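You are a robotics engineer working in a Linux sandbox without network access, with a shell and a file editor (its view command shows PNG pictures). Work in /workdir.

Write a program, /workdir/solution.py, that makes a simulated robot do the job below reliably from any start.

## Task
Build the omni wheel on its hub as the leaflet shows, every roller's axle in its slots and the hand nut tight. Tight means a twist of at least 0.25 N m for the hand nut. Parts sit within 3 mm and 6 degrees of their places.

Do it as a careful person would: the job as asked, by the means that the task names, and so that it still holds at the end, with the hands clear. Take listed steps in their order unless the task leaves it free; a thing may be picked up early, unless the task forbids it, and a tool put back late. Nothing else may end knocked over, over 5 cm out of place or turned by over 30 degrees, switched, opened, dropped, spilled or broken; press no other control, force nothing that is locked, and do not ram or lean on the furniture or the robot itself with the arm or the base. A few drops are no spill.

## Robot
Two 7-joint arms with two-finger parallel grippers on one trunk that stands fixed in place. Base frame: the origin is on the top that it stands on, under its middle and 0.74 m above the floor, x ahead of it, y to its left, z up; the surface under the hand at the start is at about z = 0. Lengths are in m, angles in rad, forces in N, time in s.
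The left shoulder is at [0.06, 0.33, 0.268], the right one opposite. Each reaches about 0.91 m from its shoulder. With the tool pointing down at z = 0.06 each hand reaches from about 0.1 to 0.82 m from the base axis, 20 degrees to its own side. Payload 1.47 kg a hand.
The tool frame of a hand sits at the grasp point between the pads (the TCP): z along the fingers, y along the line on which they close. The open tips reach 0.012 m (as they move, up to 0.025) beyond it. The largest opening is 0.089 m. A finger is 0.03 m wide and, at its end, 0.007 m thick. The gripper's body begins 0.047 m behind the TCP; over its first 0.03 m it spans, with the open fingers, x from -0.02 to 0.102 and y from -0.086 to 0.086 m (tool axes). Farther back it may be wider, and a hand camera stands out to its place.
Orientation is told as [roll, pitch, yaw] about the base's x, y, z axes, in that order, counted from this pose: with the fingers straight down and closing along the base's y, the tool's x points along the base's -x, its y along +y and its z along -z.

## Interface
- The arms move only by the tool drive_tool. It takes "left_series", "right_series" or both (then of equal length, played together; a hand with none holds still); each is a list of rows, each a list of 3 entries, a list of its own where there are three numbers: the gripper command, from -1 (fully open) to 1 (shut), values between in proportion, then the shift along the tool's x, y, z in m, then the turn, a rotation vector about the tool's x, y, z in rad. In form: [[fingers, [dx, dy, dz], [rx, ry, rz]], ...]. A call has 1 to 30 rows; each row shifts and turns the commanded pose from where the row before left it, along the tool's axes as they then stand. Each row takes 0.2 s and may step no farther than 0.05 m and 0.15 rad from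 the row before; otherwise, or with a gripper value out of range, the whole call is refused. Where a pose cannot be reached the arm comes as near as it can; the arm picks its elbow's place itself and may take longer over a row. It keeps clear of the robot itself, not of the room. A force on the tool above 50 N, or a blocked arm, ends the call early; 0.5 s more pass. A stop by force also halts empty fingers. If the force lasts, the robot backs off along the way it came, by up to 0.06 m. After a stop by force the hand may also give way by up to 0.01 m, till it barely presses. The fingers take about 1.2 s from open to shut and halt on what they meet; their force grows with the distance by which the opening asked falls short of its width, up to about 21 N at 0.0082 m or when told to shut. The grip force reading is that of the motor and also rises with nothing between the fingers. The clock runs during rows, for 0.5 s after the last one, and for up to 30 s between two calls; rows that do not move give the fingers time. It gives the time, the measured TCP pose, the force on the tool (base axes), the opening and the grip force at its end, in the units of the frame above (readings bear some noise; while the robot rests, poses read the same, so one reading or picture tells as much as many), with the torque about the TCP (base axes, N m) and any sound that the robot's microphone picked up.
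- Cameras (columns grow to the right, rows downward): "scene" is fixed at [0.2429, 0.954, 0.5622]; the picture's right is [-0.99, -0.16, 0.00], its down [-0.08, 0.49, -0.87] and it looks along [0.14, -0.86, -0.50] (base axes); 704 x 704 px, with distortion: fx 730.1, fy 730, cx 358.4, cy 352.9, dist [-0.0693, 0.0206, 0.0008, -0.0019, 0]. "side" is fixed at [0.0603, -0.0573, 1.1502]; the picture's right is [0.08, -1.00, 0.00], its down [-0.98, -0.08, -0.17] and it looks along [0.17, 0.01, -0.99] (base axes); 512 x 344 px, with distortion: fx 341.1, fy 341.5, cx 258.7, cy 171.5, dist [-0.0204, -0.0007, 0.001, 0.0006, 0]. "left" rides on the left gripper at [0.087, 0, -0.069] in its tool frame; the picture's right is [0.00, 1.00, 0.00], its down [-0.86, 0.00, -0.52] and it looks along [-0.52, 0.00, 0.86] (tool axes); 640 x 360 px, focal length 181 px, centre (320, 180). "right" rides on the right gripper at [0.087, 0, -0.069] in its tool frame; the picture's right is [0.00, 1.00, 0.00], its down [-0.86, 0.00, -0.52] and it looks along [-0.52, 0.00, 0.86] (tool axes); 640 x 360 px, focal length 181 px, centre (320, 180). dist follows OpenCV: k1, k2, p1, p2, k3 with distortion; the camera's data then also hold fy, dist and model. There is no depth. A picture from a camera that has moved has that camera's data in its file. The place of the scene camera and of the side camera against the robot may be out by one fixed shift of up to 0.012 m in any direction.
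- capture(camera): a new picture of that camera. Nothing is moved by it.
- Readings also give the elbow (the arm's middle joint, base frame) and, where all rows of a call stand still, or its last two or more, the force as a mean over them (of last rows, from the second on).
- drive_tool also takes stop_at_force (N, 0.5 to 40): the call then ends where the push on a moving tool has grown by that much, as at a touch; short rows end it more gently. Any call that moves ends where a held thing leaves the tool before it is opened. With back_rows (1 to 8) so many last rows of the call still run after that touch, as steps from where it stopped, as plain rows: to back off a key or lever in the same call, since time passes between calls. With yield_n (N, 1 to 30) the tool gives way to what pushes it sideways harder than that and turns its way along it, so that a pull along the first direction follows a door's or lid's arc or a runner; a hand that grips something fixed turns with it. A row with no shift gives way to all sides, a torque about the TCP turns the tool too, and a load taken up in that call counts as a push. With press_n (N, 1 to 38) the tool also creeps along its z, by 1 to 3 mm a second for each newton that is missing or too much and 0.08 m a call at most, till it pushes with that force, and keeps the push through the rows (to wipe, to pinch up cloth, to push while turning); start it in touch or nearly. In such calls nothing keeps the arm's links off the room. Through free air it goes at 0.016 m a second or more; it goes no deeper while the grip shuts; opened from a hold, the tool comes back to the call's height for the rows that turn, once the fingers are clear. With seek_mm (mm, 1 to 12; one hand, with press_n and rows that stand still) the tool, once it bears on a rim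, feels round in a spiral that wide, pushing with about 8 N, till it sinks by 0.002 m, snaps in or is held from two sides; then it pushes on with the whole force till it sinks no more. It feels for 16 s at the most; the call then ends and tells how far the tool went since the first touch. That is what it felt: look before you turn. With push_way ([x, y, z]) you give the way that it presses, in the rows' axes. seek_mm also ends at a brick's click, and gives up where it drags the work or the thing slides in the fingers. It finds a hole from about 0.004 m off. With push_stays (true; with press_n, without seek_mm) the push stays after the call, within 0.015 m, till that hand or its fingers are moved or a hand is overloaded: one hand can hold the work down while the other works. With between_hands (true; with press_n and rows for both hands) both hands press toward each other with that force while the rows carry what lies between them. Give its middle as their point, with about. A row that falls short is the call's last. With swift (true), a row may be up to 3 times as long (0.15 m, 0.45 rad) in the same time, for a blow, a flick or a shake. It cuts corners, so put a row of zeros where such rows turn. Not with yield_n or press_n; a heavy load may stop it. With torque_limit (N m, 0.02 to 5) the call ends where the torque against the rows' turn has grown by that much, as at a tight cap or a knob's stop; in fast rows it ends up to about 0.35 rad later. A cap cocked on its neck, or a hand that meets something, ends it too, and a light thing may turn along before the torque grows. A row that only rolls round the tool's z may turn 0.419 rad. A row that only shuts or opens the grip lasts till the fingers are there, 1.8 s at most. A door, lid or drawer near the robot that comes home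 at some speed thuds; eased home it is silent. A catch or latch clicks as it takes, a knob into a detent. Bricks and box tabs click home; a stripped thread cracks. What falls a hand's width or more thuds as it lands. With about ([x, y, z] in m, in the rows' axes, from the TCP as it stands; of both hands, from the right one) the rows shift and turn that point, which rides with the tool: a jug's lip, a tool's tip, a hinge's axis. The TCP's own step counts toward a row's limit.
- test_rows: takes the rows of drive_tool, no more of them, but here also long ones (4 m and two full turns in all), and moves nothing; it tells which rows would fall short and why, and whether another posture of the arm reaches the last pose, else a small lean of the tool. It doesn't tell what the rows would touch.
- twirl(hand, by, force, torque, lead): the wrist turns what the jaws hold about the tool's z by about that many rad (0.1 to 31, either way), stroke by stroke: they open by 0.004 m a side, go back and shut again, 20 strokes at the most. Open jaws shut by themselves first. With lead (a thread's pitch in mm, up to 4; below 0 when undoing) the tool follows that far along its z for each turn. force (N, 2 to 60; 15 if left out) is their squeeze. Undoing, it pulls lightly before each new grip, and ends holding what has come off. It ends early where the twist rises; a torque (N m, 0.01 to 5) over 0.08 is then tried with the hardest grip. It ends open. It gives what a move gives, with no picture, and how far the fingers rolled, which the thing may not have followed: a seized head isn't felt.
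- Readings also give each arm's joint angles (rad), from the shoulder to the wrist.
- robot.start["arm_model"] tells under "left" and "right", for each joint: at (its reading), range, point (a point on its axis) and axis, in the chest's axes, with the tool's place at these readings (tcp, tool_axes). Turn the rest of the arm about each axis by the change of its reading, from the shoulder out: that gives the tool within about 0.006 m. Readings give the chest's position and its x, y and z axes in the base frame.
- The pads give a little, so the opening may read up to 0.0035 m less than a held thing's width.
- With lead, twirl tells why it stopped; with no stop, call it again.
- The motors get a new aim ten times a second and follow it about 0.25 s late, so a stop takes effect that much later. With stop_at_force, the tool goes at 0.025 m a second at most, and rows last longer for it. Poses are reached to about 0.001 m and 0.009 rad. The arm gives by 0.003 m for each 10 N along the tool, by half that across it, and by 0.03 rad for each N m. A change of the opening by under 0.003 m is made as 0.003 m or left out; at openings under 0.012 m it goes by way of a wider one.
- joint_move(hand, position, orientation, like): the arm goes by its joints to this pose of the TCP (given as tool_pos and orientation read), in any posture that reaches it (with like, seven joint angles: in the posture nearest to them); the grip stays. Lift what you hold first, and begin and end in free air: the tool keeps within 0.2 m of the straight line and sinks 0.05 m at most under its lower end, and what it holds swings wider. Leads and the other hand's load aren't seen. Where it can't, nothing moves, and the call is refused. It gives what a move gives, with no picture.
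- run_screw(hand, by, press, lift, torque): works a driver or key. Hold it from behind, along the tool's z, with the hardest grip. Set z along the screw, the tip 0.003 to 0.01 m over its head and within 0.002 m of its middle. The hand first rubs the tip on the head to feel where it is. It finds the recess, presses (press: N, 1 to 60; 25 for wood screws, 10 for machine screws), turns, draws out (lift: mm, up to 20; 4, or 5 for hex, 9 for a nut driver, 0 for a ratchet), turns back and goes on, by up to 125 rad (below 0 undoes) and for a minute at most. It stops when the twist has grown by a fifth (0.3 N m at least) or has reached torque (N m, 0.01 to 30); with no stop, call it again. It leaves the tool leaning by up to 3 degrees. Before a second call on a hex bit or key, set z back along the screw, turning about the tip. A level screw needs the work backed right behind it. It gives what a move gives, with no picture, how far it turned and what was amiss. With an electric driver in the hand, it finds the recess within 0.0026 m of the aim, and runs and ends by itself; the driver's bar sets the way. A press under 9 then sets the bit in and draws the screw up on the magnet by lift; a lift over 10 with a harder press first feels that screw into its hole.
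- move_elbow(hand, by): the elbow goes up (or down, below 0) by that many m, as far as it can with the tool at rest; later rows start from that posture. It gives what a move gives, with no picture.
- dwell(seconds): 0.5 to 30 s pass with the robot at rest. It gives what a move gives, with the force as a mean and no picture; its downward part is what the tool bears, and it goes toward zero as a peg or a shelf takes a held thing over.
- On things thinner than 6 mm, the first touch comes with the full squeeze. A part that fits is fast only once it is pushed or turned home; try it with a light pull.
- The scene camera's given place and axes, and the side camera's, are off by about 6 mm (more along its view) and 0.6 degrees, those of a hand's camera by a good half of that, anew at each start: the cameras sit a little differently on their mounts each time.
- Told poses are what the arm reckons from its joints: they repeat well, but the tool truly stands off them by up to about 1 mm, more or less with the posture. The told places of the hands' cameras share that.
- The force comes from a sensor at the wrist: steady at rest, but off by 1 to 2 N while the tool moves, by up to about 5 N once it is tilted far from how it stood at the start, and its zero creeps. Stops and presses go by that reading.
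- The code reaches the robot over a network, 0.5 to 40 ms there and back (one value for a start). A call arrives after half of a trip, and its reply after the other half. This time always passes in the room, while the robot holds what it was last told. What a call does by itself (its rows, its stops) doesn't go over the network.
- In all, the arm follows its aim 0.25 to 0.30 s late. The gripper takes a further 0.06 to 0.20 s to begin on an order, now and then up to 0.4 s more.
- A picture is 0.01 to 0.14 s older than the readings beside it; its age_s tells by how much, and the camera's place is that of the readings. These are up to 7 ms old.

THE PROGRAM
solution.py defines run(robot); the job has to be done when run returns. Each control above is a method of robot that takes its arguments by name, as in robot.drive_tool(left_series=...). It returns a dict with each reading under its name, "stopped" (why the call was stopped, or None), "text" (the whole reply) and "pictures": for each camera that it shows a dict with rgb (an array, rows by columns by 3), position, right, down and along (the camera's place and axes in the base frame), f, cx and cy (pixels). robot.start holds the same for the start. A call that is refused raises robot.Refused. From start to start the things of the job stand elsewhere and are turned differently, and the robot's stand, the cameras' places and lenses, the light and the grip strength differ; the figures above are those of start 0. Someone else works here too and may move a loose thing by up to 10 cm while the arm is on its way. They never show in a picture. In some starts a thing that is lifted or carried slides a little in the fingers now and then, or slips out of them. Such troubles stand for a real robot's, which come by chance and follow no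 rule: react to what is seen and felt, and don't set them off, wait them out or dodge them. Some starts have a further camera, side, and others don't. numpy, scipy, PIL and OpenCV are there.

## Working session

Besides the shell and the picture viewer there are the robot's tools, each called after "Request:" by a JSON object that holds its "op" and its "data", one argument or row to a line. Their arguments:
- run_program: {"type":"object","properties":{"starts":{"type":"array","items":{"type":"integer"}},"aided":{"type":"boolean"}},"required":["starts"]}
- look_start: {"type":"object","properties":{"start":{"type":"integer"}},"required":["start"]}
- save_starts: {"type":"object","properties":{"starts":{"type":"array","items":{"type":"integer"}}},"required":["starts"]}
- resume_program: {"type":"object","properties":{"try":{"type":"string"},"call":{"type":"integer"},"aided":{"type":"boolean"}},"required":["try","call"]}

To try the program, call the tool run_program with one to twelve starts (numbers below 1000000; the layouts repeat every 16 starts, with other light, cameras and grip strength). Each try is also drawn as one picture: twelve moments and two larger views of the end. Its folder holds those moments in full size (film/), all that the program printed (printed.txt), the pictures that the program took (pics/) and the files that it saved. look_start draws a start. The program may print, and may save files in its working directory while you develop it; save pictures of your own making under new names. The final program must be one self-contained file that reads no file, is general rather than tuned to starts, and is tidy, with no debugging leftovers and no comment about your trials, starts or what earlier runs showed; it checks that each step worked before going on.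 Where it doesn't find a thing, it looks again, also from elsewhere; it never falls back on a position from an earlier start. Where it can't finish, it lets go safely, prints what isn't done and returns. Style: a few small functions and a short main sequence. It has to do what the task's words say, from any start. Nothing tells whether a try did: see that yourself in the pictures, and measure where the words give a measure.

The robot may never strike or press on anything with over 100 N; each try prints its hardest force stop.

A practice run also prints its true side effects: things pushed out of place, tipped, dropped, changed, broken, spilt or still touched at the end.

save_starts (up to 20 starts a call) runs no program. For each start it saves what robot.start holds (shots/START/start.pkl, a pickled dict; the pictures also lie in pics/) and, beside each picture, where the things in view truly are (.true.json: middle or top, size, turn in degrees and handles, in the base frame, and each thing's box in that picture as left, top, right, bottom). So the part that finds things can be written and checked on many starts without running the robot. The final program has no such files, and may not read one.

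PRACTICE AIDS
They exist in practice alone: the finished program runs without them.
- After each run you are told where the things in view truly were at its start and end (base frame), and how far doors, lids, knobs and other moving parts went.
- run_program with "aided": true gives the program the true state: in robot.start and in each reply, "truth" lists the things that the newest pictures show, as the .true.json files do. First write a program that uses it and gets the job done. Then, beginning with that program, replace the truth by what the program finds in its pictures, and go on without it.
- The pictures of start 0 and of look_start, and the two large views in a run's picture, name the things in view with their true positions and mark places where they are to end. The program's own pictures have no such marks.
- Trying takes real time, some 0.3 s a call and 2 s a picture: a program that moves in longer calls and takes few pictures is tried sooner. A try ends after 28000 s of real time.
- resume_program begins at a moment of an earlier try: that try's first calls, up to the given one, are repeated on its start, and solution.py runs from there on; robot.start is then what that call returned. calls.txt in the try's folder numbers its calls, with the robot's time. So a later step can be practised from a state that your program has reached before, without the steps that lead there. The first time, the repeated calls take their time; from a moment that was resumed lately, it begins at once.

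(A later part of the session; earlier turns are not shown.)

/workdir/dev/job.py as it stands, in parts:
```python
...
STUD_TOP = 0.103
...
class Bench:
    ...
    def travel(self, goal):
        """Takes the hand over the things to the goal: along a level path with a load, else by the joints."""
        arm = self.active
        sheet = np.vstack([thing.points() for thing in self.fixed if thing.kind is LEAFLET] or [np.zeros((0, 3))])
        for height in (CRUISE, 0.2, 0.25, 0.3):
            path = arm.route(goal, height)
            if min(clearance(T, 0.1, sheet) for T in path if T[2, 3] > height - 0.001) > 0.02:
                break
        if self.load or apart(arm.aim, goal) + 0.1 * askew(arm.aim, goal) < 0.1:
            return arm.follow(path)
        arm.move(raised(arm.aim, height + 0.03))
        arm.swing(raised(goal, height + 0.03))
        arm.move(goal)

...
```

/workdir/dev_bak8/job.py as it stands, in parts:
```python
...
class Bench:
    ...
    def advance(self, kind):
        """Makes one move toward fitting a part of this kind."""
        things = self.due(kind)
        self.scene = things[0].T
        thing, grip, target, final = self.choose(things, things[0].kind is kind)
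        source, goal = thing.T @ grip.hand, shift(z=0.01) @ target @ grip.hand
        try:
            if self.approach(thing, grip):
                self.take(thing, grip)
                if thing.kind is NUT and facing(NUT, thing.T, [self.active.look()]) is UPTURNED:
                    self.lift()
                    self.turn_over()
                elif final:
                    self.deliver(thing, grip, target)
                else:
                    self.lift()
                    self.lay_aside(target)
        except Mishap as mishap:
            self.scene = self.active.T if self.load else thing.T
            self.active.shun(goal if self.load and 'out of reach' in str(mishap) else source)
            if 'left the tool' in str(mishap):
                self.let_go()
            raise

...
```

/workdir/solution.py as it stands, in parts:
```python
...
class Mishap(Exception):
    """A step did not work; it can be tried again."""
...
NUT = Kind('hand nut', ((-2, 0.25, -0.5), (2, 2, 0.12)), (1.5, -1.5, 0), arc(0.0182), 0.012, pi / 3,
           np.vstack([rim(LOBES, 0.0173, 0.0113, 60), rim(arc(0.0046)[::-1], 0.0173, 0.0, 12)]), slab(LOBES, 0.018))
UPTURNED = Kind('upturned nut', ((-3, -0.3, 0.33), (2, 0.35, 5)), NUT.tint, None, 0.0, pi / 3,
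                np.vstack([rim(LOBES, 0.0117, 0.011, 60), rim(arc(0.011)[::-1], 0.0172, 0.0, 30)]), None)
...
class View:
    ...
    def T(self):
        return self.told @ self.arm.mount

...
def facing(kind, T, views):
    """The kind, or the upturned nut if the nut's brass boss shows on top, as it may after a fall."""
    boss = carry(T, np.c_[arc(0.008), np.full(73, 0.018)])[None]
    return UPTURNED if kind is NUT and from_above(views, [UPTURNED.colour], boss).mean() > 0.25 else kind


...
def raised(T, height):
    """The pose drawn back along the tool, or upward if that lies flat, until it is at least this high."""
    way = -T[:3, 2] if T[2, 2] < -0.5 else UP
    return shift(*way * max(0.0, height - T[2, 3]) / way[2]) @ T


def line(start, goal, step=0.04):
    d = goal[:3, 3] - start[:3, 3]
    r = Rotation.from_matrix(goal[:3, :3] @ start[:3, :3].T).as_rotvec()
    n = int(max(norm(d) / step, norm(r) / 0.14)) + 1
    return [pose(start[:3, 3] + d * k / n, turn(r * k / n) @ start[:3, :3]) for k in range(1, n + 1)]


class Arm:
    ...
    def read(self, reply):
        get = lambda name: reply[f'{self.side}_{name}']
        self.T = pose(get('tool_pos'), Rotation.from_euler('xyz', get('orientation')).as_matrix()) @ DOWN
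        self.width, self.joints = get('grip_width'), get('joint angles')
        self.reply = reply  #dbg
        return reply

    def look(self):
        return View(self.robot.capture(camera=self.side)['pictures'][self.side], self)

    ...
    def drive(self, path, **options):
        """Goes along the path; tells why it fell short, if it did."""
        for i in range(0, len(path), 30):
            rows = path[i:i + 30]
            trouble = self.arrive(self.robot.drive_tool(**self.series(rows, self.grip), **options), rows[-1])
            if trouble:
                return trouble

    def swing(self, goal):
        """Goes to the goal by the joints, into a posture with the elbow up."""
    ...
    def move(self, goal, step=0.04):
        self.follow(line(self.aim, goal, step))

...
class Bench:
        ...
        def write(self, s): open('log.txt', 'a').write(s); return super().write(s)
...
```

```bash
cd /workdir; sed -n 270,520p dev/job.py; cat dev/x9.py dev/build.sh dev/lg
```

```text
        if self.built and overhang > 0:
            outward = (self.load.T - arm.hub)[:2, 3] / apart(self.load.T, arm.hub)
            arm.move(shift(*outward * overhang, 0.002) @ arm.aim, 0.005)
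        clear = STUD_TOP + 0.012 - self.load.T[2, 3] if self.on_wheel(self.load) else 0.0
        arm.move(shift(z=max(0.03, clear)) @ arm.aim, 0.015)

    def let_go(self, opening=0.0):
        arm = self.active
        arm.jaws(max(opening, arm.width + 0.007))
        self.load, self.held = None, None
        arm.move(arm.aim @ shift(z=-0.03), 0.015)

    def lay_aside(self, spot):
        tool = spot @ inv(self.held)
        self.travel(shift(z=0.03) @ tool)
        self.active.feel(shift(z=-0.004) @ tool)
        self.load.T = spot
        self.let_go()

    def turn_over(self):
        """Offers the nut to the other hand, which takes it crosswise from the far side, and sets it down."""
        holder, other = sorted(self.arms, key=lambda arm: arm is not self.active)
        self.travel(shift(0.4, 0, 0.22) @ spin(x=holder.sign * pi / 2))
        nut = holder.T @ self.held @ shift(z=0.018) @ spin(x=pi)
        tools = [nut @ flat(0, 0, 0.007 + tip_reach(0.039), yaw) @ DOWN for yaw in np.arange(pi / 6, 2 * pi, pi / 3)]
        tool = max(tools, key=lambda T: T[2, 0])
        other.jaws(0.06)
        other.swing(tool @ shift(z=-0.08))
        stopped = other.drive(line(other.aim, tool, 0.005), stop_at_force=5)
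        other.jaws(0.0)
        note('check over', other.width, other.reply['left_force'], other.reply['right_force'], np.round(holder.joints, 1), np.round(other.joints, 1))  #dbg
        show(other.look(), [(NUT, nut)], 'offer')  #dbg
        if not stopped and other.width > 0.033:
            holder, other = other, holder
            self.active, self.held = holder, inv(holder.T) @ nut
        other.jaws(OPEN)
        other.move(other.aim @ shift(z=-0.08))
        self.use(holder)
        self.unload()

    def lower_in_window(self, grip, seat, deck):
        """Lowers the roller into its window till the fingers almost touch the spider; gives the window's place."""
        arm = self.active
        for nudge in (0.0, 0.0013, -0.0013):
            self.travel(pose([*arm.hub[:2, 3], deck + 0.135], (seat @ inv(self.held))[:3, :3]))
            place = self.sight_spider(self.in_hand(grip)) @ inv(self.spider().T) @ seat
            tool = place @ shift(nudge) @ inv(self.held)
            tool[2, 3] = deck + tip_reach(grip.width) + 0.0012
            arm.move(shift(z=0.08) @ tool)
            for _ in range(2):
                arm.settle(shift(z=0.018) @ tool)
                left = arm.feel(tool, 3)
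                note('lowered', left * 1000, untwist(inv(tool) @ arm.T) * 1000)  #dbg
                if left < 0.002:
                    return place
        raise Mishap('it does not enter its window')

    def seat_roller(self, grip, seat):
        """Lets the roller, held by its axle's ends, down into the slots."""
        arm, deck = self.active, self.spider().points()[:, 2].max()
        place = self.lower_in_window(grip, seat, deck)
        arm.jaws(grip.width + 0.007)
        self.gauge(deck)
        self.load.T = place
        self.let_go()
        show(arm.look(), [(ROLLER, place)], 'check')  #dbg

    def gauge(self, deck):
        """Shuts the fingers just above the spider: only with the axle down in its slots do they reach the barrel."""
        arm, tool = self.active, self.active.aim
        for opening, expected in ((0.052, 0.052), (0.036, 0.043)):
            arm.move(pose([*tool[:2, 3], deck + tip_reach(expected) + 0.0012], tool[:3, :3]))
            arm.jaws(opening)
            note('check', arm.width, (arm.T[2, 3] - deck - tip_reach(arm.width)) * 1000, arm.reply[arm.side + '_force'], arm.reply['time'])  #dbg
            if abs(arm.width - expected) > 0.003:
                raise Mishap('its axle is not in the slots')

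    def level_spider(self):
        """Presses the last spider home, with a finger on either side of the post."""
        arm, spider = self.active, self.spider()
        tools = [T @ shift(z=DECKS[spider.kind][1] + tip_reach(0.03)) @ DOWN
                 for T in (arm.hub @ shift(z=STACK[spider.kind]) @ stance for stance in stances(HUB))]
        tool = min(tools, key=lambda T: strain(arm, T))
        arm.jaws(0.03)
        self.travel(shift(z=0.07) @ tool)
        arm.feel(shift(z=-0.002) @ tool)
        arm.move(shift(z=0.07) @ tool)

    def lower_on_post(self, grip, seat):
        """Brings a part with a bore down over the stud till it touches; tells how far above its seat that is."""
        arm, above = self.active, shift(z=STUD_TOP + 0.006 - seat[2, 3]) @ seat
        if apart(arm.aim @ self.held, seat) > 0.01 or askew(arm.aim @ self.held, seat) > 0.2:
            self.travel(above @ inv(self.held))
        else:
            arm.move(above @ inv(self.held), 0.01)
        self.in_hand(grip)
        arm.settle(above @ inv(self.held))
        left = arm.feel(shift(z=-0.003) @ seat @ inv(self.held)) - 0.003
        note('lowered', left * 1000, untwist(inv(seat @ inv(self.held)) @ arm.T) * 1000)  #dbg
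        return left

    def slide_on(self, grip, seat):
        """Puts a spider or the washer on the stack."""
        arm = self.active
        for _ in range(3):
            if self.lower_on_post(grip, seat) > 0.0015:
                arm.seek()
                note('sought', untwist(inv(seat @ inv(self.held)) @ arm.T) * 1000)  #dbg
            if abs((arm.T @ self.held - seat)[2, 3]) < 0.004:
                self.load.T = seat
                return self.let_go()
        raise Mishap('it does not go down the post')

    def screw_on(self, grip, seat):
        """Runs the nut down the stud, following its height by eye, till it is tight."""
        arm = self.active
        for by in (4, 12, 12, 12, 12, 12, 12):
            stopped = arm.twirl(by, TIGHT)
            if arm.width < grip.width:
                arm.jaws(grip.opening)
            view = arm.look()
            T, share = fit(NUT, arm.T @ self.held, [view], (0.0005, 0.0005, 0.005, 0, 0, 0.2), spans=(9, 6, 4, 2, 1.5))
            note('check', mm(T), share)  #dbg
            show(view, [(NUT, T)], 'nut')  #dbg
            if 'nothing' in stopped and share < 0.4:
                raise Mishap('it fell off the stud')
            if 'torque asked' in stopped:
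                if T[2, 3] - seat[2, 3] > 0.003:
                    break
                return self.let_go()
            self.held = inv(grip.hand)
            arm.move(flat(*seat[:2, 3], max(T[2, 3], seat[2, 3]), heading(arm.T @ self.held)) @ grip.hand)
        arm.twirl(-31, 2 * TIGHT)
        if arm.width > grip.width + 0.004:
            self.let_go()
            raise Unfinished('the hand nut neither gets tight nor comes off')
        arm.jaws(0.0)
        raise Mishap('it does not run down the stud')

    def unload(self):
        """Sets down whatever is still held."""
        arm = self.active
        if self.load:
            arm.jaws(0.0)
            spots = self.spots(self.load) if arm.width > 0.02 else []
            spot = self.target(self.load, inv(self.held), arm.width, spots)
            if spot is None:
                self.let_go()
            else:
                self.lay_aside(spot)

    def deliver(self, thing, grip, seat):
        """Takes the gripped part to its seat and fits it there."""
        if thing.kind is NUT:
            if apart(thing.T, seat) > 0.002 or thing.T[2, 2] < np.cos(0.08):
                self.lift()
                self.lower_on_post(grip, seat)
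            self.screw_on(grip, seat)
        else:
            self.lift()
            (self.seat_roller if thing.kind is ROLLER else self.slide_on)(grip, seat)
        self.loose.remove(thing)
        self.built.append(thing)

    def due(self, kind):
        """The things of which one is taken next: the parts of this kind, or first what lies on them or on the wheel."""
        things = list(filter(self.on_wheel, self.loose))[:1] or [thing for thing in self.loose if thing.kind is kind]
        if not things:
            raise Mishap('it was not found')
        burdens = {thing: [other for other in self.loose if other is not thing and lies_on(other, thing)]
                   for thing in things}
        return [thing for thing in things if not burdens[thing]] or burdens[things[0]][:1]

    def advance(self, kind):
        """Makes one move toward fitting a part of this kind."""
        things = self.due(kind)
        self.scene = things[0].T
        thing, grip, target, final = self.choose(things, things[0].kind is kind)
        source, goal = thing.T @ grip.hand, shift(z=0.01) @ target @ grip.hand
        try:
            if self.approach(thing, grip):
                self.take(thing, grip)
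                if final and kind is NUT and facing(NUT, thing.T, [self.active.look()]) is UPTURNED:
                    self.lift()
                    self.turn_over()
                elif final:
                    self.deliver(thing, grip, target)
                else:
                    self.lift()
                    self.lay_aside(target)
        except Mishap as mishap:
            self.scene = self.active.T if self.load else thing.T
            self.active.shun(goal if self.load and 'out of reach' in str(mishap) else source)
            if 'left the tool' in str(mishap):
                self.let_go()
            raise

    def recover(self, attempt):
        """Empties the hand and takes stock afresh."""
        self.unload()
        views = self.survey(0.7 * (attempt % 3 - 1))
        if attempt % 3 == 2:
            self.loose = [thing for thing in self.loose if apart(thing.T, self.scene) > 0.03]
        hints = [T for kind in self.missing() for _, T in candidates(kind, views, self.things())[:1]]
        places = [self.scene, *hints] + [thing.T for thing in self.fixed if thing.kind in (HUB, RACK, BALL)]
        for k, place in enumerate(places):
            if self.missing() and all(apart(place, other) > 0.05 for other in places[:k]):
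                self.search(place)
        if ORDER[len(self.built)] is ROLLER and apart(self.scene, self.fixed[0].T) < 0.1:
            if not any(map(self.on_wheel, self.loose)):
                self.level_spider()

    def install(self, step):
        """Fits the part of this step of the leaflet."""
        kind, troubled = ORDER[step], False
        for attempt in range(10):
            try:
                if troubled:
                    self.recover(attempt)
                troubled = False
                if len(self.built) == step:
                    self.advance(kind)
            except (Mishap, self.robot.Refused) as mishap:
                print(f'{kind.name}: {mishap}')
                troubled = True
            if len(self.built) > step:
                return
        raise Unfinished(f'the {kind.name} could not be fitted')


def run(robot):
    bench = Bench(robot)
    try:
        bench.use(None)
        bench.calibrate()
        bench.survey()
        for step in range(len(ORDER)):
            bench.install(step)
        print('The wheel is built.')
    except (Unfinished, Mishap, robot.Refused) as reason:
        print(f'Not finished: {reason}. Left to fit:', ', '.join(kind.name for kind in ORDER[len(bench.built):]))
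    try:
        bench.unload()
        bench.use(None)
    except (Mishap, robot.Refused) as mishap:
        print(f'The hands could not be drawn back: {mishap}')
# experiment: stand the nut and the washer on their rims, then recover them
def _run(robot):
    rng = np.random.default_rng(int(robot.start['pictures']['left']['rgb'].sum()))
    bench = Bench(robot); bench.use(None); bench.calibrate(); bench.survey()
    global grips
    all_grips = grips
    def height(kind):
        t = [t for t in robot.capture(camera=bench.active.side)['truth'] if kind.name in t['name']]
        return round(t[0]['centre'][2] * 1000) if t else None
    for kind in (NUT, WASHER):
        try:
            thing = next(t for t in bench.loose if t.kind is kind)
            grips = lambda k: [g for g in all_grips(k) if g.cost == 4.0 and (k is WASHER or g.width > .037)]
            for _ in range(3):
                thing, grip, target, final = bench.choose([thing], False)
                if bench.approach(thing, grip): break
            grips = all_grips
            bench.take(thing, grip); bench.lift(); arm = bench.active
            spots = [(rng.random(), shift(z=.018) @ T @ spin(x=pi / 2) @ shift(z=-.006) @ s) for _, T in bench.spots(thing) for s in [spin(z=k * pi / 6) for k in range(12)]]
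            spots = [(c, T) for c, T in spots if abs((T @ grip.hand)[2, 1]) < .05 and (T @ grip.hand)[2, 2] < -.6]
            spot = bench.target(thing, grip.hand, grip.width, spots)
            bench.lay_aside(spot); h0 = height(kind)
            bench.loose.remove(thing); bench.scene = bench.fixed[0].T
            print('R', kind.name, 'stood', h0, mm(spot))
            for attempt in range(1, 4):
                try:
                    bench.recover(attempt)
                    for _ in range(3):
                        thing, grip, target, final = bench.choose(bench.due(kind), False)
                        if bench.approach(thing, grip): break
                    else: raise Mishap('kept moving')
                    bench.take(thing, grip); bench.lift(); bench.lay_aside(target)
                    print('R laid', attempt, height(kind)); break
                except Mishap as e: print('R  mishap', str(e)[:60])
        except (Mishap, robot.Refused, TypeError, ValueError) as e:
            grips = all_grips; print('R setup failed', kind.name, str(e)[:60]); bench.unload()
    bench.use(None)
#!/bin/bash
# usage: build.sh [final]
cd /workdir/dev
if [ "$1" = final ]; then cat head.py shapes.py vision.py motion.py plan.py job.py | grep -v '#dbg' > ../solution.py
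else cat head.py shapes.py vision.py motion.py plan.py job.py dbg.py $1 > ../solution.py; fi
python -m py_compile ../solution.py && wc -l ../solution.py
#!/bin/bash
grep -v '^test\|^find\|force on the tool changed' /workdir/runs/$1/log.txt | sed 's/  */ /g; s/\[ /[/g' | cut -c1-${4:-150} | sed -n ${2:-1},${3:-999}p
```

```bash
cd /workdir; cat dev/vision.py; ls runs | tail -30
```

```text
# ---------------------------------------------------------------- seeing

TABLE = np.mgrid[0:0.52:0.01, -0.6:0.6:0.01, 0:1].reshape(3, 1, -1).transpose(1, 2, 0)


class View:
    """A picture of a hand's camera, with its colours taken against those of the table."""

    def __init__(self, picture, arm):
        self.arm, self.tool = arm, arm.T
        self.raw, self.width = picture['rgb'], arm.width  #dbg
        self.told = pose(picture['position'], np.array([picture[k] for k in ('right', 'down', 'along')]).T)
        self.f, self.centre = picture['f'], np.array([picture['cx'], picture['cy']]) - 0.5
        rgb = cv2.GaussianBlur(picture['rgb'].astype(np.float32), (0, 0), 0.6) + 4
        self.free = np.pad(np.ones(np.subtract(rgb.shape[:2], 6), np.float32), 3)
        self.depth = np.full_like(self.free, 9.0)
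        for b, side in product(hand_boxes(arm.width)[:-1], (1, -1)):
            self.hide(carry(arm.T, list(product(b[:2], side * b[2:4], b[4:]))))
        uv = self.project(TABLE)
        self.rgb = rgb / np.median(sample(rgb, uv)[sample(self.free, uv) > 0.99], axis=0)
        log = np.log(self.rgb)
        self.tones = np.dstack([log.mean(axis=2), log[..., 0] - log[..., 1], log[..., 1] - log[..., 2]])

    @property
    def T(self):
        return self.told @ self.arm.mount

    def project(self, points):
        q = carry(inv(self.T), points)
        return np.where(q[..., 2:] > 1e-3, q[..., :2] / np.maximum(q[..., 2:], 1e-3) * self.f + self.centre, -1e3)

    def hide(self, points, sparing=None):
        """Takes what these points cover out of the picture, unless they cover the place to be spared."""
        uv = self.project(points[carry(inv(self.T), points)[:, 2] > 0.005])
        if len(uv) > 2:
            hull = cv2.convexHull(np.round(uv).astype(np.int32))
            if sparing is None or cv2.pointPolygonTest(hull, tuple(self.project(sparing)), True) < -3:
                cv2.fillConvexPoly(self.free, hull, 0)
                cv2.polylines(self.free, [hull], True, 0, 4)

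    def past(self, things, alike):
        """This view without what the things stand in front of, and without those of them that are of these kinds."""
        view = copy(self)
        for thing in things:
            depth, points = np.full_like(self.depth, 9.0), thing.points()
            u, v = np.clip(np.round(self.project(points)), 0, np.subtract(depth.shape[::-1], 1)).astype(int).T
            np.minimum.at(depth, (v, u), norm(points - self.T[:3, 3], axis=1))
            depth = cv2.morphologyEx(cv2.erode(depth, np.ones((3, 3))), cv2.MORPH_OPEN, np.ones((7, 7)))
            view.free = np.where(depth < view.depth, self.free * (thing.kind not in alike), view.free)
            view.depth = np.minimum(view.depth, depth)
        return view

    def sees(self, points):
        """How far each of these points is in plain sight."""
        uv = self.project(points)
        return sample(self.free, uv) * (sample(self.depth, uv) > norm(points - self.T[:3, 3], axis=2) - 0.008)

    def shows(self, colour):
        """How surely each pixel lies within these bounds of colour."""
        low, high = np.float32(colour)
        within = np.minimum(self.tones - low, high - self.tones) / np.float32([0.15, 0.08, 0.1])
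        return np.clip(within.min(axis=2) + 0.5, 0, 1)


def sample(image, uv, mode=cv2.INTER_LINEAR):
    return cv2.remap(image, uv.astype(np.float32), None, mode)


def worth(view, points):
    """How much a view tells about these places: near, steep views tell most."""
    ray = view.T[:3, 3] - points
    return view.sees(points) * ray[..., 2] ** 4 / norm(ray, axis=2) ** 6


def from_above(views, colours, grid):
    """For each colour, the share of the views that show it at the grid's points."""
    shares, total = 0.0, 0.01
    for view in views:
        uv, weight = view.project(grid), worth(view, grid)
        shares = shares + weight * np.array([sample(view.shows(colour), uv) for colour in colours])
        total = total + weight
    return np.float32(shares / total)


def match(kind, yaw, own, wood, step):
    """For each cell, how well the footprint there is filled with the kind's colour and set off from the table."""
    n = int(norm(kind.footprint, axis=1).max() / step) + 8
    corners = kind.footprint @ turn([0, 0, yaw])[:2, :2].T / step + n
    inside = cv2.fillPoly(np.zeros((2 * n + 1,) * 2, np.uint8), [np.int32(corners[:, ::-1] * 16)], 1, shift=4)
    band = abs(cv2.distanceTransform(1 - inside, cv2.DIST_L2, 5) - 3.1) < 2
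    mean = lambda image, area: cv2.filter2D(image, -1, np.float32(area / area.sum()), borderType=cv2.BORDER_CONSTANT)
    return mean(own, inside) - mean(own - 0.15 * wood, band)


def candidates(kind, views, known=(), centre=(0.33, 0.0), half=(0.34, 0.62), step=0.002):
    """Scores and poses, best first, at which the kind may lie, off the known things."""
    corner = np.subtract(centre, half)
    x, y = np.mgrid[0:2 * half[0]:step, 0:2 * half[1]:step] + corner[:, None, None]
    own, wood = from_above(views, (kind.colour, WOOD), np.dstack([x, y, np.full_like(x, kind.level)]))
    yaws = np.arange(-0.2, 0.2, 0.02) if kind is LEAFLET else np.arange(0, kind.period or 0.1, pi / 24)
    scores = [match(kind, yaw, own, wood, step) for yaw in yaws]
    best, which = np.max(scores, axis=0), np.argmax(scores, axis=0)
    for thing in known:
        cells = np.int32((thing.points()[:, :2] - corner) / step)
        cv2.fillConvexPoly(best, cv2.convexHull(cells[:, ::-1].copy()), 0)
    peaks = np.argwhere((best >= cv2.dilate(best, np.ones((11, 11)))) & (best > 0.28))
    found = [(best[i, j], flat(x[i, j], y[i, j], kind.rest, yaws[which[i, j]])) for i, j in peaks]
    return sorted(found, key=lambda pair: -pair[0])


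def outline(kind, T, view):
    """Points of the thing that make edges in the picture, and the edges' outward normals there."""
    if kind is ROLLER:
        P = carry(T, BARREL)
        uv = view.project(P)
        hull = cv2.convexHull(uv.astype(np.float32), returnPoints=False)[:, 0]
        if len(hull) < 3:
            return P[:1], np.array([[1.0, 0.0]])
        points, ahead = resample(np.c_[uv, P][np.r_[hull, hull[0]]], 80, 2)
        return points[:, 2:], ahead[:, ::-1] * (1, -1)
    P = carry(T, kind.rim[:, :3])
    foot = P - kind.rim[:, 6:] * T[:3, 2]
    uv = view.project(P)
    ahead = view.project(P + 1e-4 * kind.rim[:, 3:6] @ T[:3, :3].T) - uv
    n = ahead[:, ::-1] * (-1, 1) / np.maximum(norm(ahead, axis=1), 1e-9)[:, None]
    if kind in ROUND and (view.T[:3, 3] - P[0]) @ T[:3, 2] < 0:
        n = -n
    wall = np.sum((view.project(foot) - uv) * n, axis=1)
    distinct = (wall < 0.7) | (wall > 3) & (kind not in (NUT, UPTURNED))
    return np.vstack([P[distinct], foot[wall > 3]]), np.vstack([n[distinct], n[wall > 3]])


def measure(kind, T, view, span):
    """How many pixels the nearest edge lies outside each point of the outline, and how clear that edge is."""
    P, n = outline(kind, T, view)
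    uv = view.project(P)
    steps = np.arange(-span - 0.75, span + 0.76, 0.25)
    across = uv[:, None] + steps[:, None] * n[:, None]
    profile = sample(view.rgb, across, cv2.INTER_CUBIC)
    change = profile[:, :-4] - profile[:, 4:]
    slope = change @ kind.tint if kind.tint else 0.6 * norm(change, axis=2)
    peaks = slope[:, 1:-1] * (slope[:, 1:-1] >= np.maximum(slope[:, :-2], slope[:, 2:]))
    k = np.argmax(peaks * np.exp(-0.5 * (steps[3:-3] / span) ** 2), axis=1)
    rows = np.arange(len(k))
    a, b, c = (slope[rows, k + j] for j in range(3))
    offset = steps[3:-3][k] + 0.125 * (a - c) / np.minimum(a - 2 * b + c, -1e-6)
    seen = (view.sees(P[None])[0] > 0.99) | (kind is FINGERS)
    return P[seen], n[seen], offset[seen], np.clip(peaks[rows, k] / 0.06 - 0.25, 0, 1)[seen]


def misfits(kind, T, frame, view, span):
    """For each edge point its offset, its clarity, and how it moves with the frame and with the camera."""
    P, n, offset, clarity = measure(kind, T, view, span)
    q = carry(inv(view.T), P)
    g = view.f / q[:, 2:] * np.c_[n, -np.sum(n * q[:, :2], axis=1) / q[:, 2]]
    h = g @ view.T[:3, :3].T @ frame[:3, :3] * (kind is not FINGERS)
    return np.c_[offset, clarity, h, np.cross(carry(inv(frame), P), h), -g, -np.cross(q, g)]


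def fit(kind, T, views, slack, axes=None, spans=(5, 3, 2, 1.5, 1.5), calibrating=False):
    """Lays the outline on the pictures' edges. Gives the pose and the share of the outline that has an edge.

    The slack tells how far the thing may be shifted along and turned about its own axes, or the given ones.
    When calibrating, the camera's place on its hand is corrected as well, with the help of the open fingers."""
    prior, moved = np.diag(1 / np.square(np.r_[slack, np.full(6, 0.003 * calibrating)] + 1e-9)), np.zeros(12)
    for span in spans:
        frame = T if axes is None else pose(T[:3, 3], axes[:3, :3])
        rows = [misfits(kind, T, frame, view, span) for view in views]
        rows += [misfits(FINGERS, view.tool, frame, view, span) for view in views if calibrating]
        rows, step = np.vstack(rows), np.zeros(12)
        if len(rows) < 12:
            return T, 0.0
        offset, clarity, J = rows[:, 0], rows[:, 1], rows[:, 2:]
        for _ in range(6):
            weighted = J.T * 4 * clarity / (1 + ((offset - J @ step) / (0.3 * span)) ** 2)
            step = np.linalg.solve(weighted @ J + prior, weighted @ offset - prior @ moved)
        moved += step
        T = frame @ twist(step[:6]) @ inv(frame) @ T
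        views[0].arm.mount = views[0].arm.mount @ twist(step[6:])
    return T, np.mean(clarity * (abs(offset - J @ step) < 0.8))


def facing(kind, T, views):
    """The kind, or the upturned nut if the nut's brass boss shows on top, as it may after a fall."""
    boss = carry(T, np.c_[arc(0.008), np.full(73, 0.018)])[None]
    return UPTURNED if kind is NUT and from_above(views, [UPTURNED.colour], boss).mean() > 0.25 else kind


def support(kind, T, view):
    """The share of the outline that has an edge in this view, give or take the camera's error."""
    return fit(facing(kind, T, [view]), T, [view], (0.0005, 0.0005, 0.0005, 0, 0, 0), spans=(2, 1.5))[1]


def tidied(kind, T):
    """The pose without a roller's roll, and flat on the table if it is nearly so."""
    if kind is ROLLER:
        T = flat(*T[:3, 3], heading(T)) @ spin(y=-np.arcsin(T[2, 0]))
    sunk, level = kind.rest - T[2, 3], T[2, 2] > np.cos(0.03 if kind in (LOWER, DOUBLE, TOP) else 0.08)
    return flat(*T[:2, 3], kind.rest, heading(T)) if sunk > 0.0015 or sunk > -0.0012 and level else T


def refine(kind, T, views):
    """Fits a thing that lies about at T in the views that show it best."""
    views = sorted(views, key=lambda view: -worth(view, T[None, None, :3, 3])[0, 0])[:4]
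    kind = facing(kind, T, views)
    roll, margin = (0.0, 0.05) if kind is ROLLER else (0.1, 0.15)
    slide = lambda T: fit(kind, T, views, (0.006, 0.006, 0, 0, 0, 0.3), spin(z=heading(T)))
    slid, lifted = slide(T), (T, 0.0)
    for _ in range(4):
        lifted = fit(kind, lifted[0], views, (0.006, 0.006, 0.005, roll, 0.12, 0.3), spin(z=heading(lifted[0])))
        if max(slid[1], lifted[1]) > 0.65:
            break
    return slide(tidied(kind, lifted[0])) if lifted[1] > slid[1] + margin else slid


def find(kind, views, known=(), count=1, **region):
    """The clearest things of this kind, as many as count at the most."""
    rated, things = [], []
    for score, T in candidates(kind, views, known, **region)[:count + 4]:
        fits = [refine(kind, T @ spin(z=yaw), views) for yaw in {0, kind.period / 2} if kind not in (LEAFLET, BALL)]
        T, share = max(fits, key=lambda pair: pair[1], default=(T, 1.0))
        rated.append((score * share, Thing(kind, T)))
    for rating, thing in sorted(rated, key=lambda pair: -pair[0]):
        if rating > 0.27 and all(apart(thing.T, other.T) > 0.02 for other in things):
            things.append(thing)
    note('find', kind.name, [(round(float(r), 2), mm(t.T)) for r, t in sorted(rated, key=lambda pair: -pair[0])[:count + 1]])  #dbg
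    return things[:count]


def coloured_room(kind, views, known, corner, step):
    """For each cell of a block of room, how surely it shows the kind's colour and lies over the known things."""
    cells = np.mgrid[:100, :100, :50].transpose(1, 2, 3, 0)
    room = from_above(views, [kind.colour], corner + step * cells.reshape(100, -1, 3)).reshape(100, 100, 50) ** 2
    floor = np.zeros((100, 100), np.float32)
    points = np.vstack([thing.points() + 0.009 * UP * (thing.kind is kind) for thing in known])
    i, j, k = np.clip(np.round((points - corner) / step), 0, 99).astype(int).T
    np.maximum.at(floor, (i, j), k)
    floor = cv2.morphologyEx(floor, cv2.MORPH_CLOSE, np.ones((3, 3)))
    return np.pad((room * (cells[..., 2] >= floor[..., None]))[1:-1, 1:-1, 1:-1], 1)


def climb(rate, places, steepest, random):
    """Lets poses at these places wander toward higher ratings; gives the best that lie apart."""
    jitter = lambda size: random.normal(0, size, places.shape)
    turns = turn(jitter(0.3)) @ turn(jitter(pi) * UP)
    scores, best = rate(places, turns), []
    for size in np.geomspace(1, 0.1, 200):
        trial = places + jitter(0.01 * size), turn(jitter(0.25 * size)) @ turns
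        rated = rate(*trial)
        better = (rated > scores) & (trial[1][:, 2, 2] > np.cos(steepest))
        places[better], turns[better], scores[better] = trial[0][better], trial[1][better], rated[better]
    for i in np.argsort(-scores):
        if all(norm(places[i] - T[:3, 3]) > 0.004 for T in best):
            best.append(pose(places[i], turns[i]))
    return best[:16]


def hunt(kind, views, known, centre, guesses=(), step=0.003):
    """The pose of a thing of this kind that rests anyhow on the table or on known things near the centre, if any."""
    corner, random = np.r_[centre - 50 * step, -step], np.random.default_rng(0)
    views = [view.past(known, ALIKE.get(kind, ())) for view in views]
    room = coloured_room(kind, views, known, corner, step)
    border, ahead = resample(np.vstack([kind.footprint, kind.footprint[:1]]), 60)
    halo = np.c_[border + 0.006 * ahead[:, ::-1] * (1, -1), np.full(60, kind.level - kind.rest)]
    probes = np.vstack([halo, random.permutation(kind.solid)[:120]])
    props = cKDTree(np.vstack([thing.points() for thing in known]))

    def filling(places, turns):
        points = probes @ turns.transpose(0, 2, 1) + places[:, None]
        values = map_coordinates(room, np.moveaxis(points - corner, 2, 0) / step, order=1)
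        return values[:, 60:].mean(axis=1) - 0.7 * values[:, :60].mean(axis=1)

    weight = np.float64(room.ravel()) ** 3 + 1e-12
    cells = np.c_[np.unravel_index(random.choice(room.size, 400, p=weight / weight.sum()), room.shape)]
    fits = []
    for T in [*guesses, *climb(filling, corner + step * cells, 1.7 if kind in ROUND else 0.93, random)]:
        for _ in range(2):
            T, share = fit(facing(kind, T, views), T, views, (0.005, 0.005, 0.005, 0.15, 0.15, 0.15))
        points = carry(T, kind.solid)
        resting = T[2, 3] > kind.rest - 0.005 and min(points[:, 2].min(), props.query(points)[0].min()) < 0.02
        fits.append((resting * share * filling(T[None, :3, 3], T[None, :3, :3])[0], T))
    rating, T = max(fits, key=lambda pair: pair[0])
    note('hunt', kind.name, rating, mm(T), T[:3, 2])  #dbg
    show(views[-1], [(kind, T)], 'hunt')  #dbg
    return tidied(kind, T) if rating > 0.15 else None
036_start14
036_start15
036_start2
036_start4
036_start6
036_start7
036_start9
037_start16
037_start17
037_start18
037_start19
037_start20
037_start21
037_start22
037_start23
037_start25
037_start26
037_start29
037_start31
038_start1
038_start10
038_start14
038_start2
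038_start5
038_start7
039_start1
039_start14
039_start2
039_start7
set026.pkl
```

```bash
cd /workdir; for s in 1 2 7 14; do echo == $s; grep -h '^R \|^hunt' runs/039_start$s/log.txt runs/039_start$s/printed.txt | sed 's/  */ /g; s/\[ /[/g' | cut -c1-130 | head -30; done
```

```text
== 1
R hand nut stood 17 (294.8 -17.0 18.0 y60)
R mishap left hand out of reach, approached as far as the arm can
R mishap left hand out of reach, approached as far as the arm can
R mishap left hand out of reach, approached as far as the arm can
R setup failed washer left hand out of reach, approached as far as the arm can
R hand nut stood 17 (294.8 -17.0 18.0 y60)
R mishap left hand out of reach, approached as far as the arm can
R mishap left hand out of reach, approached as far as the arm can
R mishap left hand out of reach, approached as far as the arm can
R setup failed washer left hand out of reach, approached as far as the arm can
== 2
R hand nut stood 17 (154.8 23.0 18.0 y60)
R mishap it is not where it was
R mishap there is no way to take it
hunt hand nut 0.2872 (174.8 11.1 16.6 y-118) [-0.87 0.5 0.02]
R mishap there is no way to take it
R washer stood 17 (440.0 6.0 18.0 y45)
hunt washer 0.2123 (259.3 14.2 5.2 y-151) [-0.29 -0.1 0.95]
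R mishap there is no way to take it
hunt washer 0.1825 (259.9 85.8 6.1 y159) [-0.23 0.28 0.93]
R mishap it is not where it was
hunt washer 0.2209 (258.2 13.8 4.8 y-15) [0.09 -0.2 0.98]
hunt hand nut 0.2724 (174.9 11.1 16.7 y62) [-0.86 0.5 0.02]
R mishap there is no way to take it
R hand nut stood 17 (154.8 23.0 18.0 y60)
R mishap it is not where it was
R mishap there is no way to take it
R mishap there is no way to take it
R washer stood 17 (440.0 6.0 18.0 y45)
R mishap there is no way to take it
R mishap it is not where it was
R mishap there is no way to take it
== 7
R setup failed hand nut left hand out of reach, approached as far as the arm can
R washer stood 17 (220.0 -74.0 18.0 y45)
R mishap left hand out of reach, approached as far as the arm can
R mishap left hand out of reach, approached as far as the arm can
R mishap left hand out of reach, approached as far as the arm can
R setup failed hand nut left hand out of reach, approached as far as the arm can
R washer stood 17 (220.0 -74.0 18.0 y45)
R mishap left hand out of reach, approached as far as the arm can
R mishap left hand out of reach, approached as far as the arm can
R mishap left hand out of reach, approached as far as the arm can
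== 14
R hand nut stood 17 (194.8 -23.0 18.0 y120)
R mishap there is no way to take it
R mishap there is no way to take it
hunt hand nut 0.348 (216.2 -10.8 19.4 y-59) [-0.86 -0.51 0. ]
R mishap there is no way to take it
R washer stood 17 (500.0 6.0 18.0 y45)
hunt washer 0.2209 (258.2 136.6 3.4 y89) [-0.13 0.15 0.98]
R mishap there is no way to take it
hunt washer 0.2076 (258.4 63.3 3.8 y-8) [-0.15 -0.21 0.97]
R mishap there is no way to take it
hunt washer 0.2092 (257.9 62.8 2.2 y-102) [-0.14 -0.12 0.98]
hunt hand nut 0.3639 (216.0 -11.0 19.1 y121) [-0.86 -0.51 0. ]
R mishap there is no way to take it
R hand nut stood 17 (194.8 -23.0 18.0 y120)
R mishap there is no way to take it
R mishap there is no way to take it
R mishap there is no way to take it
R washer stood 17 (500.0 6.0 18.0 y45)
R mishap there is no way to take it
R mishap there is no way to take it
R mishap there is no way to take it
```

```bash
cd /workdir; for s in 1 7; do echo == $s; grep -h '^stopped\|^PLAN\|^swing' runs/039_start$s/log.txt | grep -v 'force on the tool changed' | sed 's/  */ /g; s/\[ /[/g' | cut -c1-170 | head -12; done; grep -l 'out of reach' runs/0{28,29,30,32,33,34,35,36,37}_*/printed.txt | head -20
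```

```text
== 1
PLAN hand nut left 12.6 (448.4 -207.4 -0.0 y56) [-0.01 0. -0.03 0.24 0.88 -0.49] 0.038 0.052 spot (300.0 -20.0 0.0 y0) [0.66 -0.94 0.03 2.43 -0.9 0.07 0. ] [0.43 -0.95 0.
stopped left hand out of reach, approached as far as the arm can (416.4 -86.2 168.0 y-30) [0.0, -0.3, -0.1] 0.0888
stopped left hand out of reach, approached as far as the arm can (416.5 -86.2 168.8 y-30) [-0.1, -0.4, -0.2] 0.0888
stopped left hand out of reach, approached as far as the arm can (416.3 -86.0 169.8 y-30) [-0.2, -0.2, -0.2] 0.0888
stopped left hand out of reach, approached as far as the arm can (416.6 -85.7 171.3 y-30) [-0.3, -0.2, -0.1] 0.0888
stopped left hand out of reach, approached as far as the arm can (416.4 -85.7 172.0 y-30) [-0.2, -0.3, -0.3] 0.0888
stopped left hand out of reach, approached as far as the arm can (417.2 -86.0 172.9 y-30) [-0.3, -0.1, -0.3] 0.0888
stopped left hand out of reach, approached as far as the arm can (417.1 -84.6 173.6 y-30) [-0.2, -0.3, -0.4] 0.0888
stopped left hand out of reach, approached as far as the arm can (417.2 -84.5 174.8 y-30) [-0.1, -0.4, -0.5] 0.0888
stopped left hand out of reach, approached as far as the arm can (417.2 -84.5 174.7 y-30) [0.0, -0.4, -0.4] 0.0888
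stopped left hand out of reach, approached as far as the arm can (417.0 -84.4 175.5 y-30) [-0.1, -0.2, -0.5] 0.0888
stopped left hand out of reach, approached as far as the arm can (416.9 -84.1 176.4 y-30) [-0.1, -0.2, -0.5] 0.0888
== 7
PLAN hand nut left 12.6 (497.9 27.6 0.0 y26) [-0.01 0. -0.03 0.24 0.88 -0.49] 0.038 0.052 spot (480.0 0.0 0.0 y0) [0.53 -0.59 0.03 1.56 -0.75 0.5 0. ] [0.54 -0.65 0.03 1.
swing refused (716.1 349.9 330.0 y-124) [0.66 0.03 0.33 0.95 -0.75 0.5 0. ]
stopped left hand out of reach, approached as far as the arm can (562.3 485.0 330.8 y-71) [0.1, -0.1, 0.3] 0.0528
PLAN washer left 12.6 (558.3 -217.9 0.0 y93) [-0.01 0. -0.03 0. 0.9 0. ] 0.036 0.05 spot (220.0 -60.0 0.0 y0) [0.73 -0.82 0.03 2.46 -0.9 -0.05 0. ] [0.43 -1.16 0.03 1.16 
stopped left hand out of reach, approached as far as the arm can (220.1 -196.8 149.0 y-90) [-0.3, 0.2, -0.8] 0.0888
stopped left hand out of reach, approached as far as the arm can (220.0 -196.4 149.7 y-90) [-0.3, 0.3, -0.5] 0.0888
stopped left hand out of reach, approached as far as the arm can (219.4 -196.3 150.2 y-90) [-0.5, -0.4, -0.9] 0.0888
stopped left hand out of reach, approached as far as the arm can (219.6 -196.3 150.6 y-90) [0.0, 0.1, -0.5] 0.0888
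stopped left hand out of reach, approached as far as the arm can (218.7 -196.8 152.4 y-90) [-0.5, -0.1, -0.3] 0.0888
stopped left hand out of reach, approached as far as the arm can (218.6 -196.2 152.8 y-90) [-0.3, 0.2, -0.7] 0.0888
stopped left hand out of reach, approached as far as the arm can (218.5 -196.7 153.8 y-90) [-0.7, 0.0, -0.5] 0.0888
stopped left hand out of reach, approached as far as the arm can (218.5 -196.4 155.2 y-90) [-0.5, 0.0, -0.5] 0.0888
runs/028_start39/printed.txt
runs/030_start10154/printed.txt
runs/030_start5069/printed.txt
runs/037_start20/printed.txt
runs/037_start26/printed.txt
runs/037_start29/printed.txt
```

```bash
cd /workdir; for r in 028_start39 030_start10154 030_start5069 037_start20 037_start26 037_start29; do echo == $r; grep -h -B2 'out of reach' runs/$r/log.txt | grep -v '^test' | sed 's/  */ /g; s/\[ /[/g' | cut -c1-170 | head -8; done
```

```text
== 028_start39
again (160.2 -166.7 14.5 y3) [0.22 0.13 0.02 -0. -0.35 2.32] 1.0
stopped left hand out of reach, approached as far as the arm can (159.0 -139.4 161.9 y-88) [-0.4, 0.1, 0.2] 0.072
roller: left hand out of reach, approached as far as the arm can
== 030_start10154
PLAN roller left 4.6 (145.0 -192.1 14.5 y119) [0. 0. -0.02 0. 0. -1.57] 0.058 0.072 seat (262.1 16.8 68.2 y-45) [0.53 -1.41 0.03 5.05 -0.07 0.13 0. ] [0.37 -1. 0.08 1.78 
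again (145.2 -192.8 14.5 y119) [-0.71 0.13 -0.02 -0. 1.21 7.98] 1.0
stopped left hand out of reach, approached as far as the arm can (166.4 -180.5 174.9 y29) [-0.2, 0.0, 0.0] 0.072
roller: left hand out of reach, approached as far as the arm can
== 030_start5069
swing refused (187.3 -167.0 190.0 y-30) [0.51 -1.32 0.19 3.94 0.07 0.13 -0. ]
stopped left hand out of reach, approached as far as the arm can (191.2 -162.7 190.5 y-33) [0.2, 0.0, 0.3] 0.0723
roller: left hand out of reach, approached as far as the arm can
== 037_start20
swing refused (181.3 184.1 190.0 y-51) [0.53 1.34 0.19 5.37 -0. 0. 0. ]
again (180.5 185.2 -0.0 y128) [1.43 -0.08 -0. 0. -0. -12.08] 0.9765
stopped right hand out of reach, approached as far as the arm can (183.7 183.3 185.1 y-51) [-0.3, 0.1, 0.2] 0.072
lower spider: right hand out of reach, approached as far as the arm can
== 037_start26
PLAN roller left 4.6 (145.0 -192.2 14.5 y119) [0. 0. -0.02 0. 0. -1.57] 0.058 0.072 seat (262.0 16.9 68.2 y-45) [0.53 -1.41 0.03 5.05 -0.07 0.13 0. ] [0.37 -1. 0.08 1.78 
again (144.8 -192.3 14.5 y119) [0.01 0.2 -0.03 -0. 1.69 11.15] 1.0
stopped left hand out of reach, approached as far as the arm can (166.3 -180.4 177.6 y29) [-0.8, 0.0, 0.2] 0.072
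roller: left hand out of reach, approached as far as the arm can
== 037_start29
swing refused (186.3 -168.8 190.0 y-30) [0.51 -1.32 0.19 3.94 0.09 0.12 -0. ]
stopped left hand out of reach, approached as far as the arm can (193.9 -161.3 189.7 y-40) [-0.5, -0.1, 0.1] 0.072
roller: left hand out of reach, approached as far as the arm can
```

```bash
cd /workdir; mkdir -p dev_bak9_rim; cp dev/{head,shapes,vision,motion,plan,job}.py dev_bak9_rim/; cp dev_bak8/{head,shapes,vision,motion,plan,job}.py dev/
python - <<'E'
p='/workdir/dev/job.py'; s=open(p).read()
a="if thing.kind is NUT and facing(NUT, thing.T, [self.active.look()]) is UPTURNED:"
assert a in s
s=s.replace(a,"if final and kind is NUT and facing(NUT, thing.T, [self.active.look()]) is UPTURNED:")
a="""        arm.move(raised(arm.aim, height + 0.03))
        arm.swing("""
assert a in s
s=s.replace(a,"""        trouble = arm.drive(line(arm.aim, raised(arm.aim, height + 0.03)))
        if trouble and ('out of reach' not in trouble or arm.T[2, 3] < STUD_TOP + 0.04):
            raise Mishap(trouble)
        arm.swing(""")
open(p,'w').write(s)
E
dev/build.sh final; grep -n 'note(\|show(\|#dbg\|truth' solution.py; awk 'length>120' solution.py; python -m pyflakes solution.py 2>&1 | head; diff dev/final_v1.py solution.py
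```

```text
1256 ../solution.py
python3.13: No module named pyflakes
202a203,204
> UPTURNED = Kind('upturned nut', ((-3, -0.3, 0.33), (2, 0.35, 5)), NUT.tint, None, 0.0, pi / 3,
>                 np.vstack([rim(LOBES, 0.0117, 0.011, 60), rim(arc(0.011)[::-1], 0.0172, 0.0, 30)]), None)
368c370
<     distinct = (wall < 0.7) | (wall > 3) & (kind is not NUT)
---
>     distinct = (wall < 0.7) | (wall > 3) & (kind not in (NUT, UPTURNED))
421a424,429
> def facing(kind, T, views):
>     """The kind, or the upturned nut if the nut's brass boss shows on top, as it may after a fall."""
>     boss = carry(T, np.c_[arc(0.008), np.full(73, 0.018)])[None]
>     return UPTURNED if kind is NUT and from_above(views, [UPTURNED.colour], boss).mean() > 0.25 else kind
> 
> 
424c432
<     return fit(kind, T, [view], (0.0005, 0.0005, 0.0005, 0, 0, 0), spans=(2, 1.5))[1]
---
>     return fit(facing(kind, T, [view]), T, [view], (0.0005, 0.0005, 0.0005, 0, 0, 0), spans=(2, 1.5))[1]
437a446
>     kind = facing(kind, T, views)
509c518
<             T, share = fit(kind, T, views, (0.005, 0.005, 0.005, 0.15, 0.15, 0.15))
---
>             T, share = fit(facing(kind, T, views), T, views, (0.005, 0.005, 0.005, 0.15, 0.15, 0.15))
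527,528c536,538
<     """The pose drawn back along the tool until it is at least this high."""
<     return T @ shift(z=min(0.0, (height - T[2, 3]) / T[2, 2]))
---
>     """The pose drawn back along the tool, or upward if that lies flat, until it is at least this high."""
>     way = -T[:3, 2] if T[2, 2] < -0.5 else UP
>     return shift(*way * max(0.0, height - T[2, 3]) / way[2]) @ T
792c802,804
<         arm.move(raised(arm.aim, height + 0.03))
---
>         trouble = arm.drive(line(arm.aim, raised(arm.aim, height + 0.03)))
>         if trouble and ('out of reach' not in trouble or arm.T[2, 3] < STUD_TOP + 0.04):
>             raise Mishap(trouble)
1027a1040,1058
>     def turn_over(self):
>         """Offers the nut to the other hand, which takes it crosswise from the far side, and sets it down."""
>         holder, other = sorted(self.arms, key=lambda arm: arm is not self.active)
>         self.travel(shift(0.4, 0, 0.22) @ spin(x=holder.sign * pi / 2))
>         nut = holder.T @ self.held @ shift(z=0.018) @ spin(x=pi)
>         tools = [nut @ flat(0, 0, 0.007 + tip_reach(0.039), yaw) @ DOWN for yaw in np.arange(pi / 6, 2 * pi, pi / 3)]
>         tool = max(tools, key=lambda T: T[2, 0])
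>         other.jaws(0.06)
>         other.swing(tool @ shift(z=-0.08))
>         stopped = other.drive(line(other.aim, tool, 0.005), stop_at_force=5)
>         other.jaws(0.0)
>         if not stopped and other.width > 0.033:
>             holder, other = other, holder
>             self.active, self.held = holder, inv(holder.T) @ nut
>         other.jaws(OPEN)
>         other.move(other.aim @ shift(z=-0.08))
>         self.use(holder)
>         self.unload()
> 
1163c1194,1197
<                 if final:
---
>                 if final and kind is NUT and facing(NUT, thing.T, [self.active.look()]) is UPTURNED:
>                     self.lift()
>                     self.turn_over()
>                 elif final:
```

```bash
cd /workdir; python - <<'E'
import ast,re,collections
s=open('solution.py').read(); t=ast.parse(s)
names=set()
for n in ast.walk(t):
    if isinstance(n,(ast.FunctionDef,ast.ClassDef)): names.add(n.name)
    if isinstance(n,ast.Name) and isinstance(n.ctx,ast.Store): names.add(n.id)
    if isinstance(n,ast.alias): names.add(n.asname or n.name)
    if isinstance(n,ast.arg): names.add(n.arg)
    if isinstance(n,ast.Attribute) and isinstance(n.ctx,ast.Store): names.add(n.attr)
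print([n for n in names if len(re.findall(r'\b'+re.escape(n)+r'\b',s))<2])
print(re.findall(r'open\(|\.pkl|\.json|imread|imwrite',s))
print([l for l in s.splitlines() if '#' in l and '-----' not in l])
E
cp solution.py dev/final_v2.py; mkdir -p dev_bak10; cp dev/{head,shapes,vision,motion,plan,job}.py dev_bak10/
```

```text
[]
[]
['CRUISE = 0.16           # the height at which the hands pass over everything', 'OPEN = 0.0888           # the widest opening of the fingers', '    colour: tuple          # bounds of log brightness, red over green and green over blue, against the table', '    tint: tuple            # the mix of red, green and blue in which it stands out; None for bare metal', "    level: float           # the footprint's height", '    period: float          # the turn after which it looks the same', '    rim: np.ndarray        # samples of its edges', '    solid: np.ndarray      # points all over it', '    rest: float = 0.0      # the height of its frame when it lies on the table', 'ALIKE = {DOUBLE: (LEAFLET, RACK), WASHER: (LEAFLET, RACK, DOUBLE)}      # kinds of much the same colour', "    hand: np.ndarray       # the tool's pose in the part's frame", '    square: bool           # whether it is exact enough to fit the part', 'STACK = {LOWER: 0.0362, DOUBLE: 0.0452, TOP: 0.0712, WASHER: 0.0862, NUT: 0.0952}    # heights of their undersides', "DECKS = {LOWER: (0.0, 0.009), DOUBLE: (pi / 4, 0.026)}                               # windows' turn, top face", 'TIGHT = 0.5             # N m, twice the least twist that counts as tight', "        self.load, self.held = None, None       # the part in the active hand, and its pose in the tool's frame", '        self.scene = None                       # where the last trouble arose']
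```

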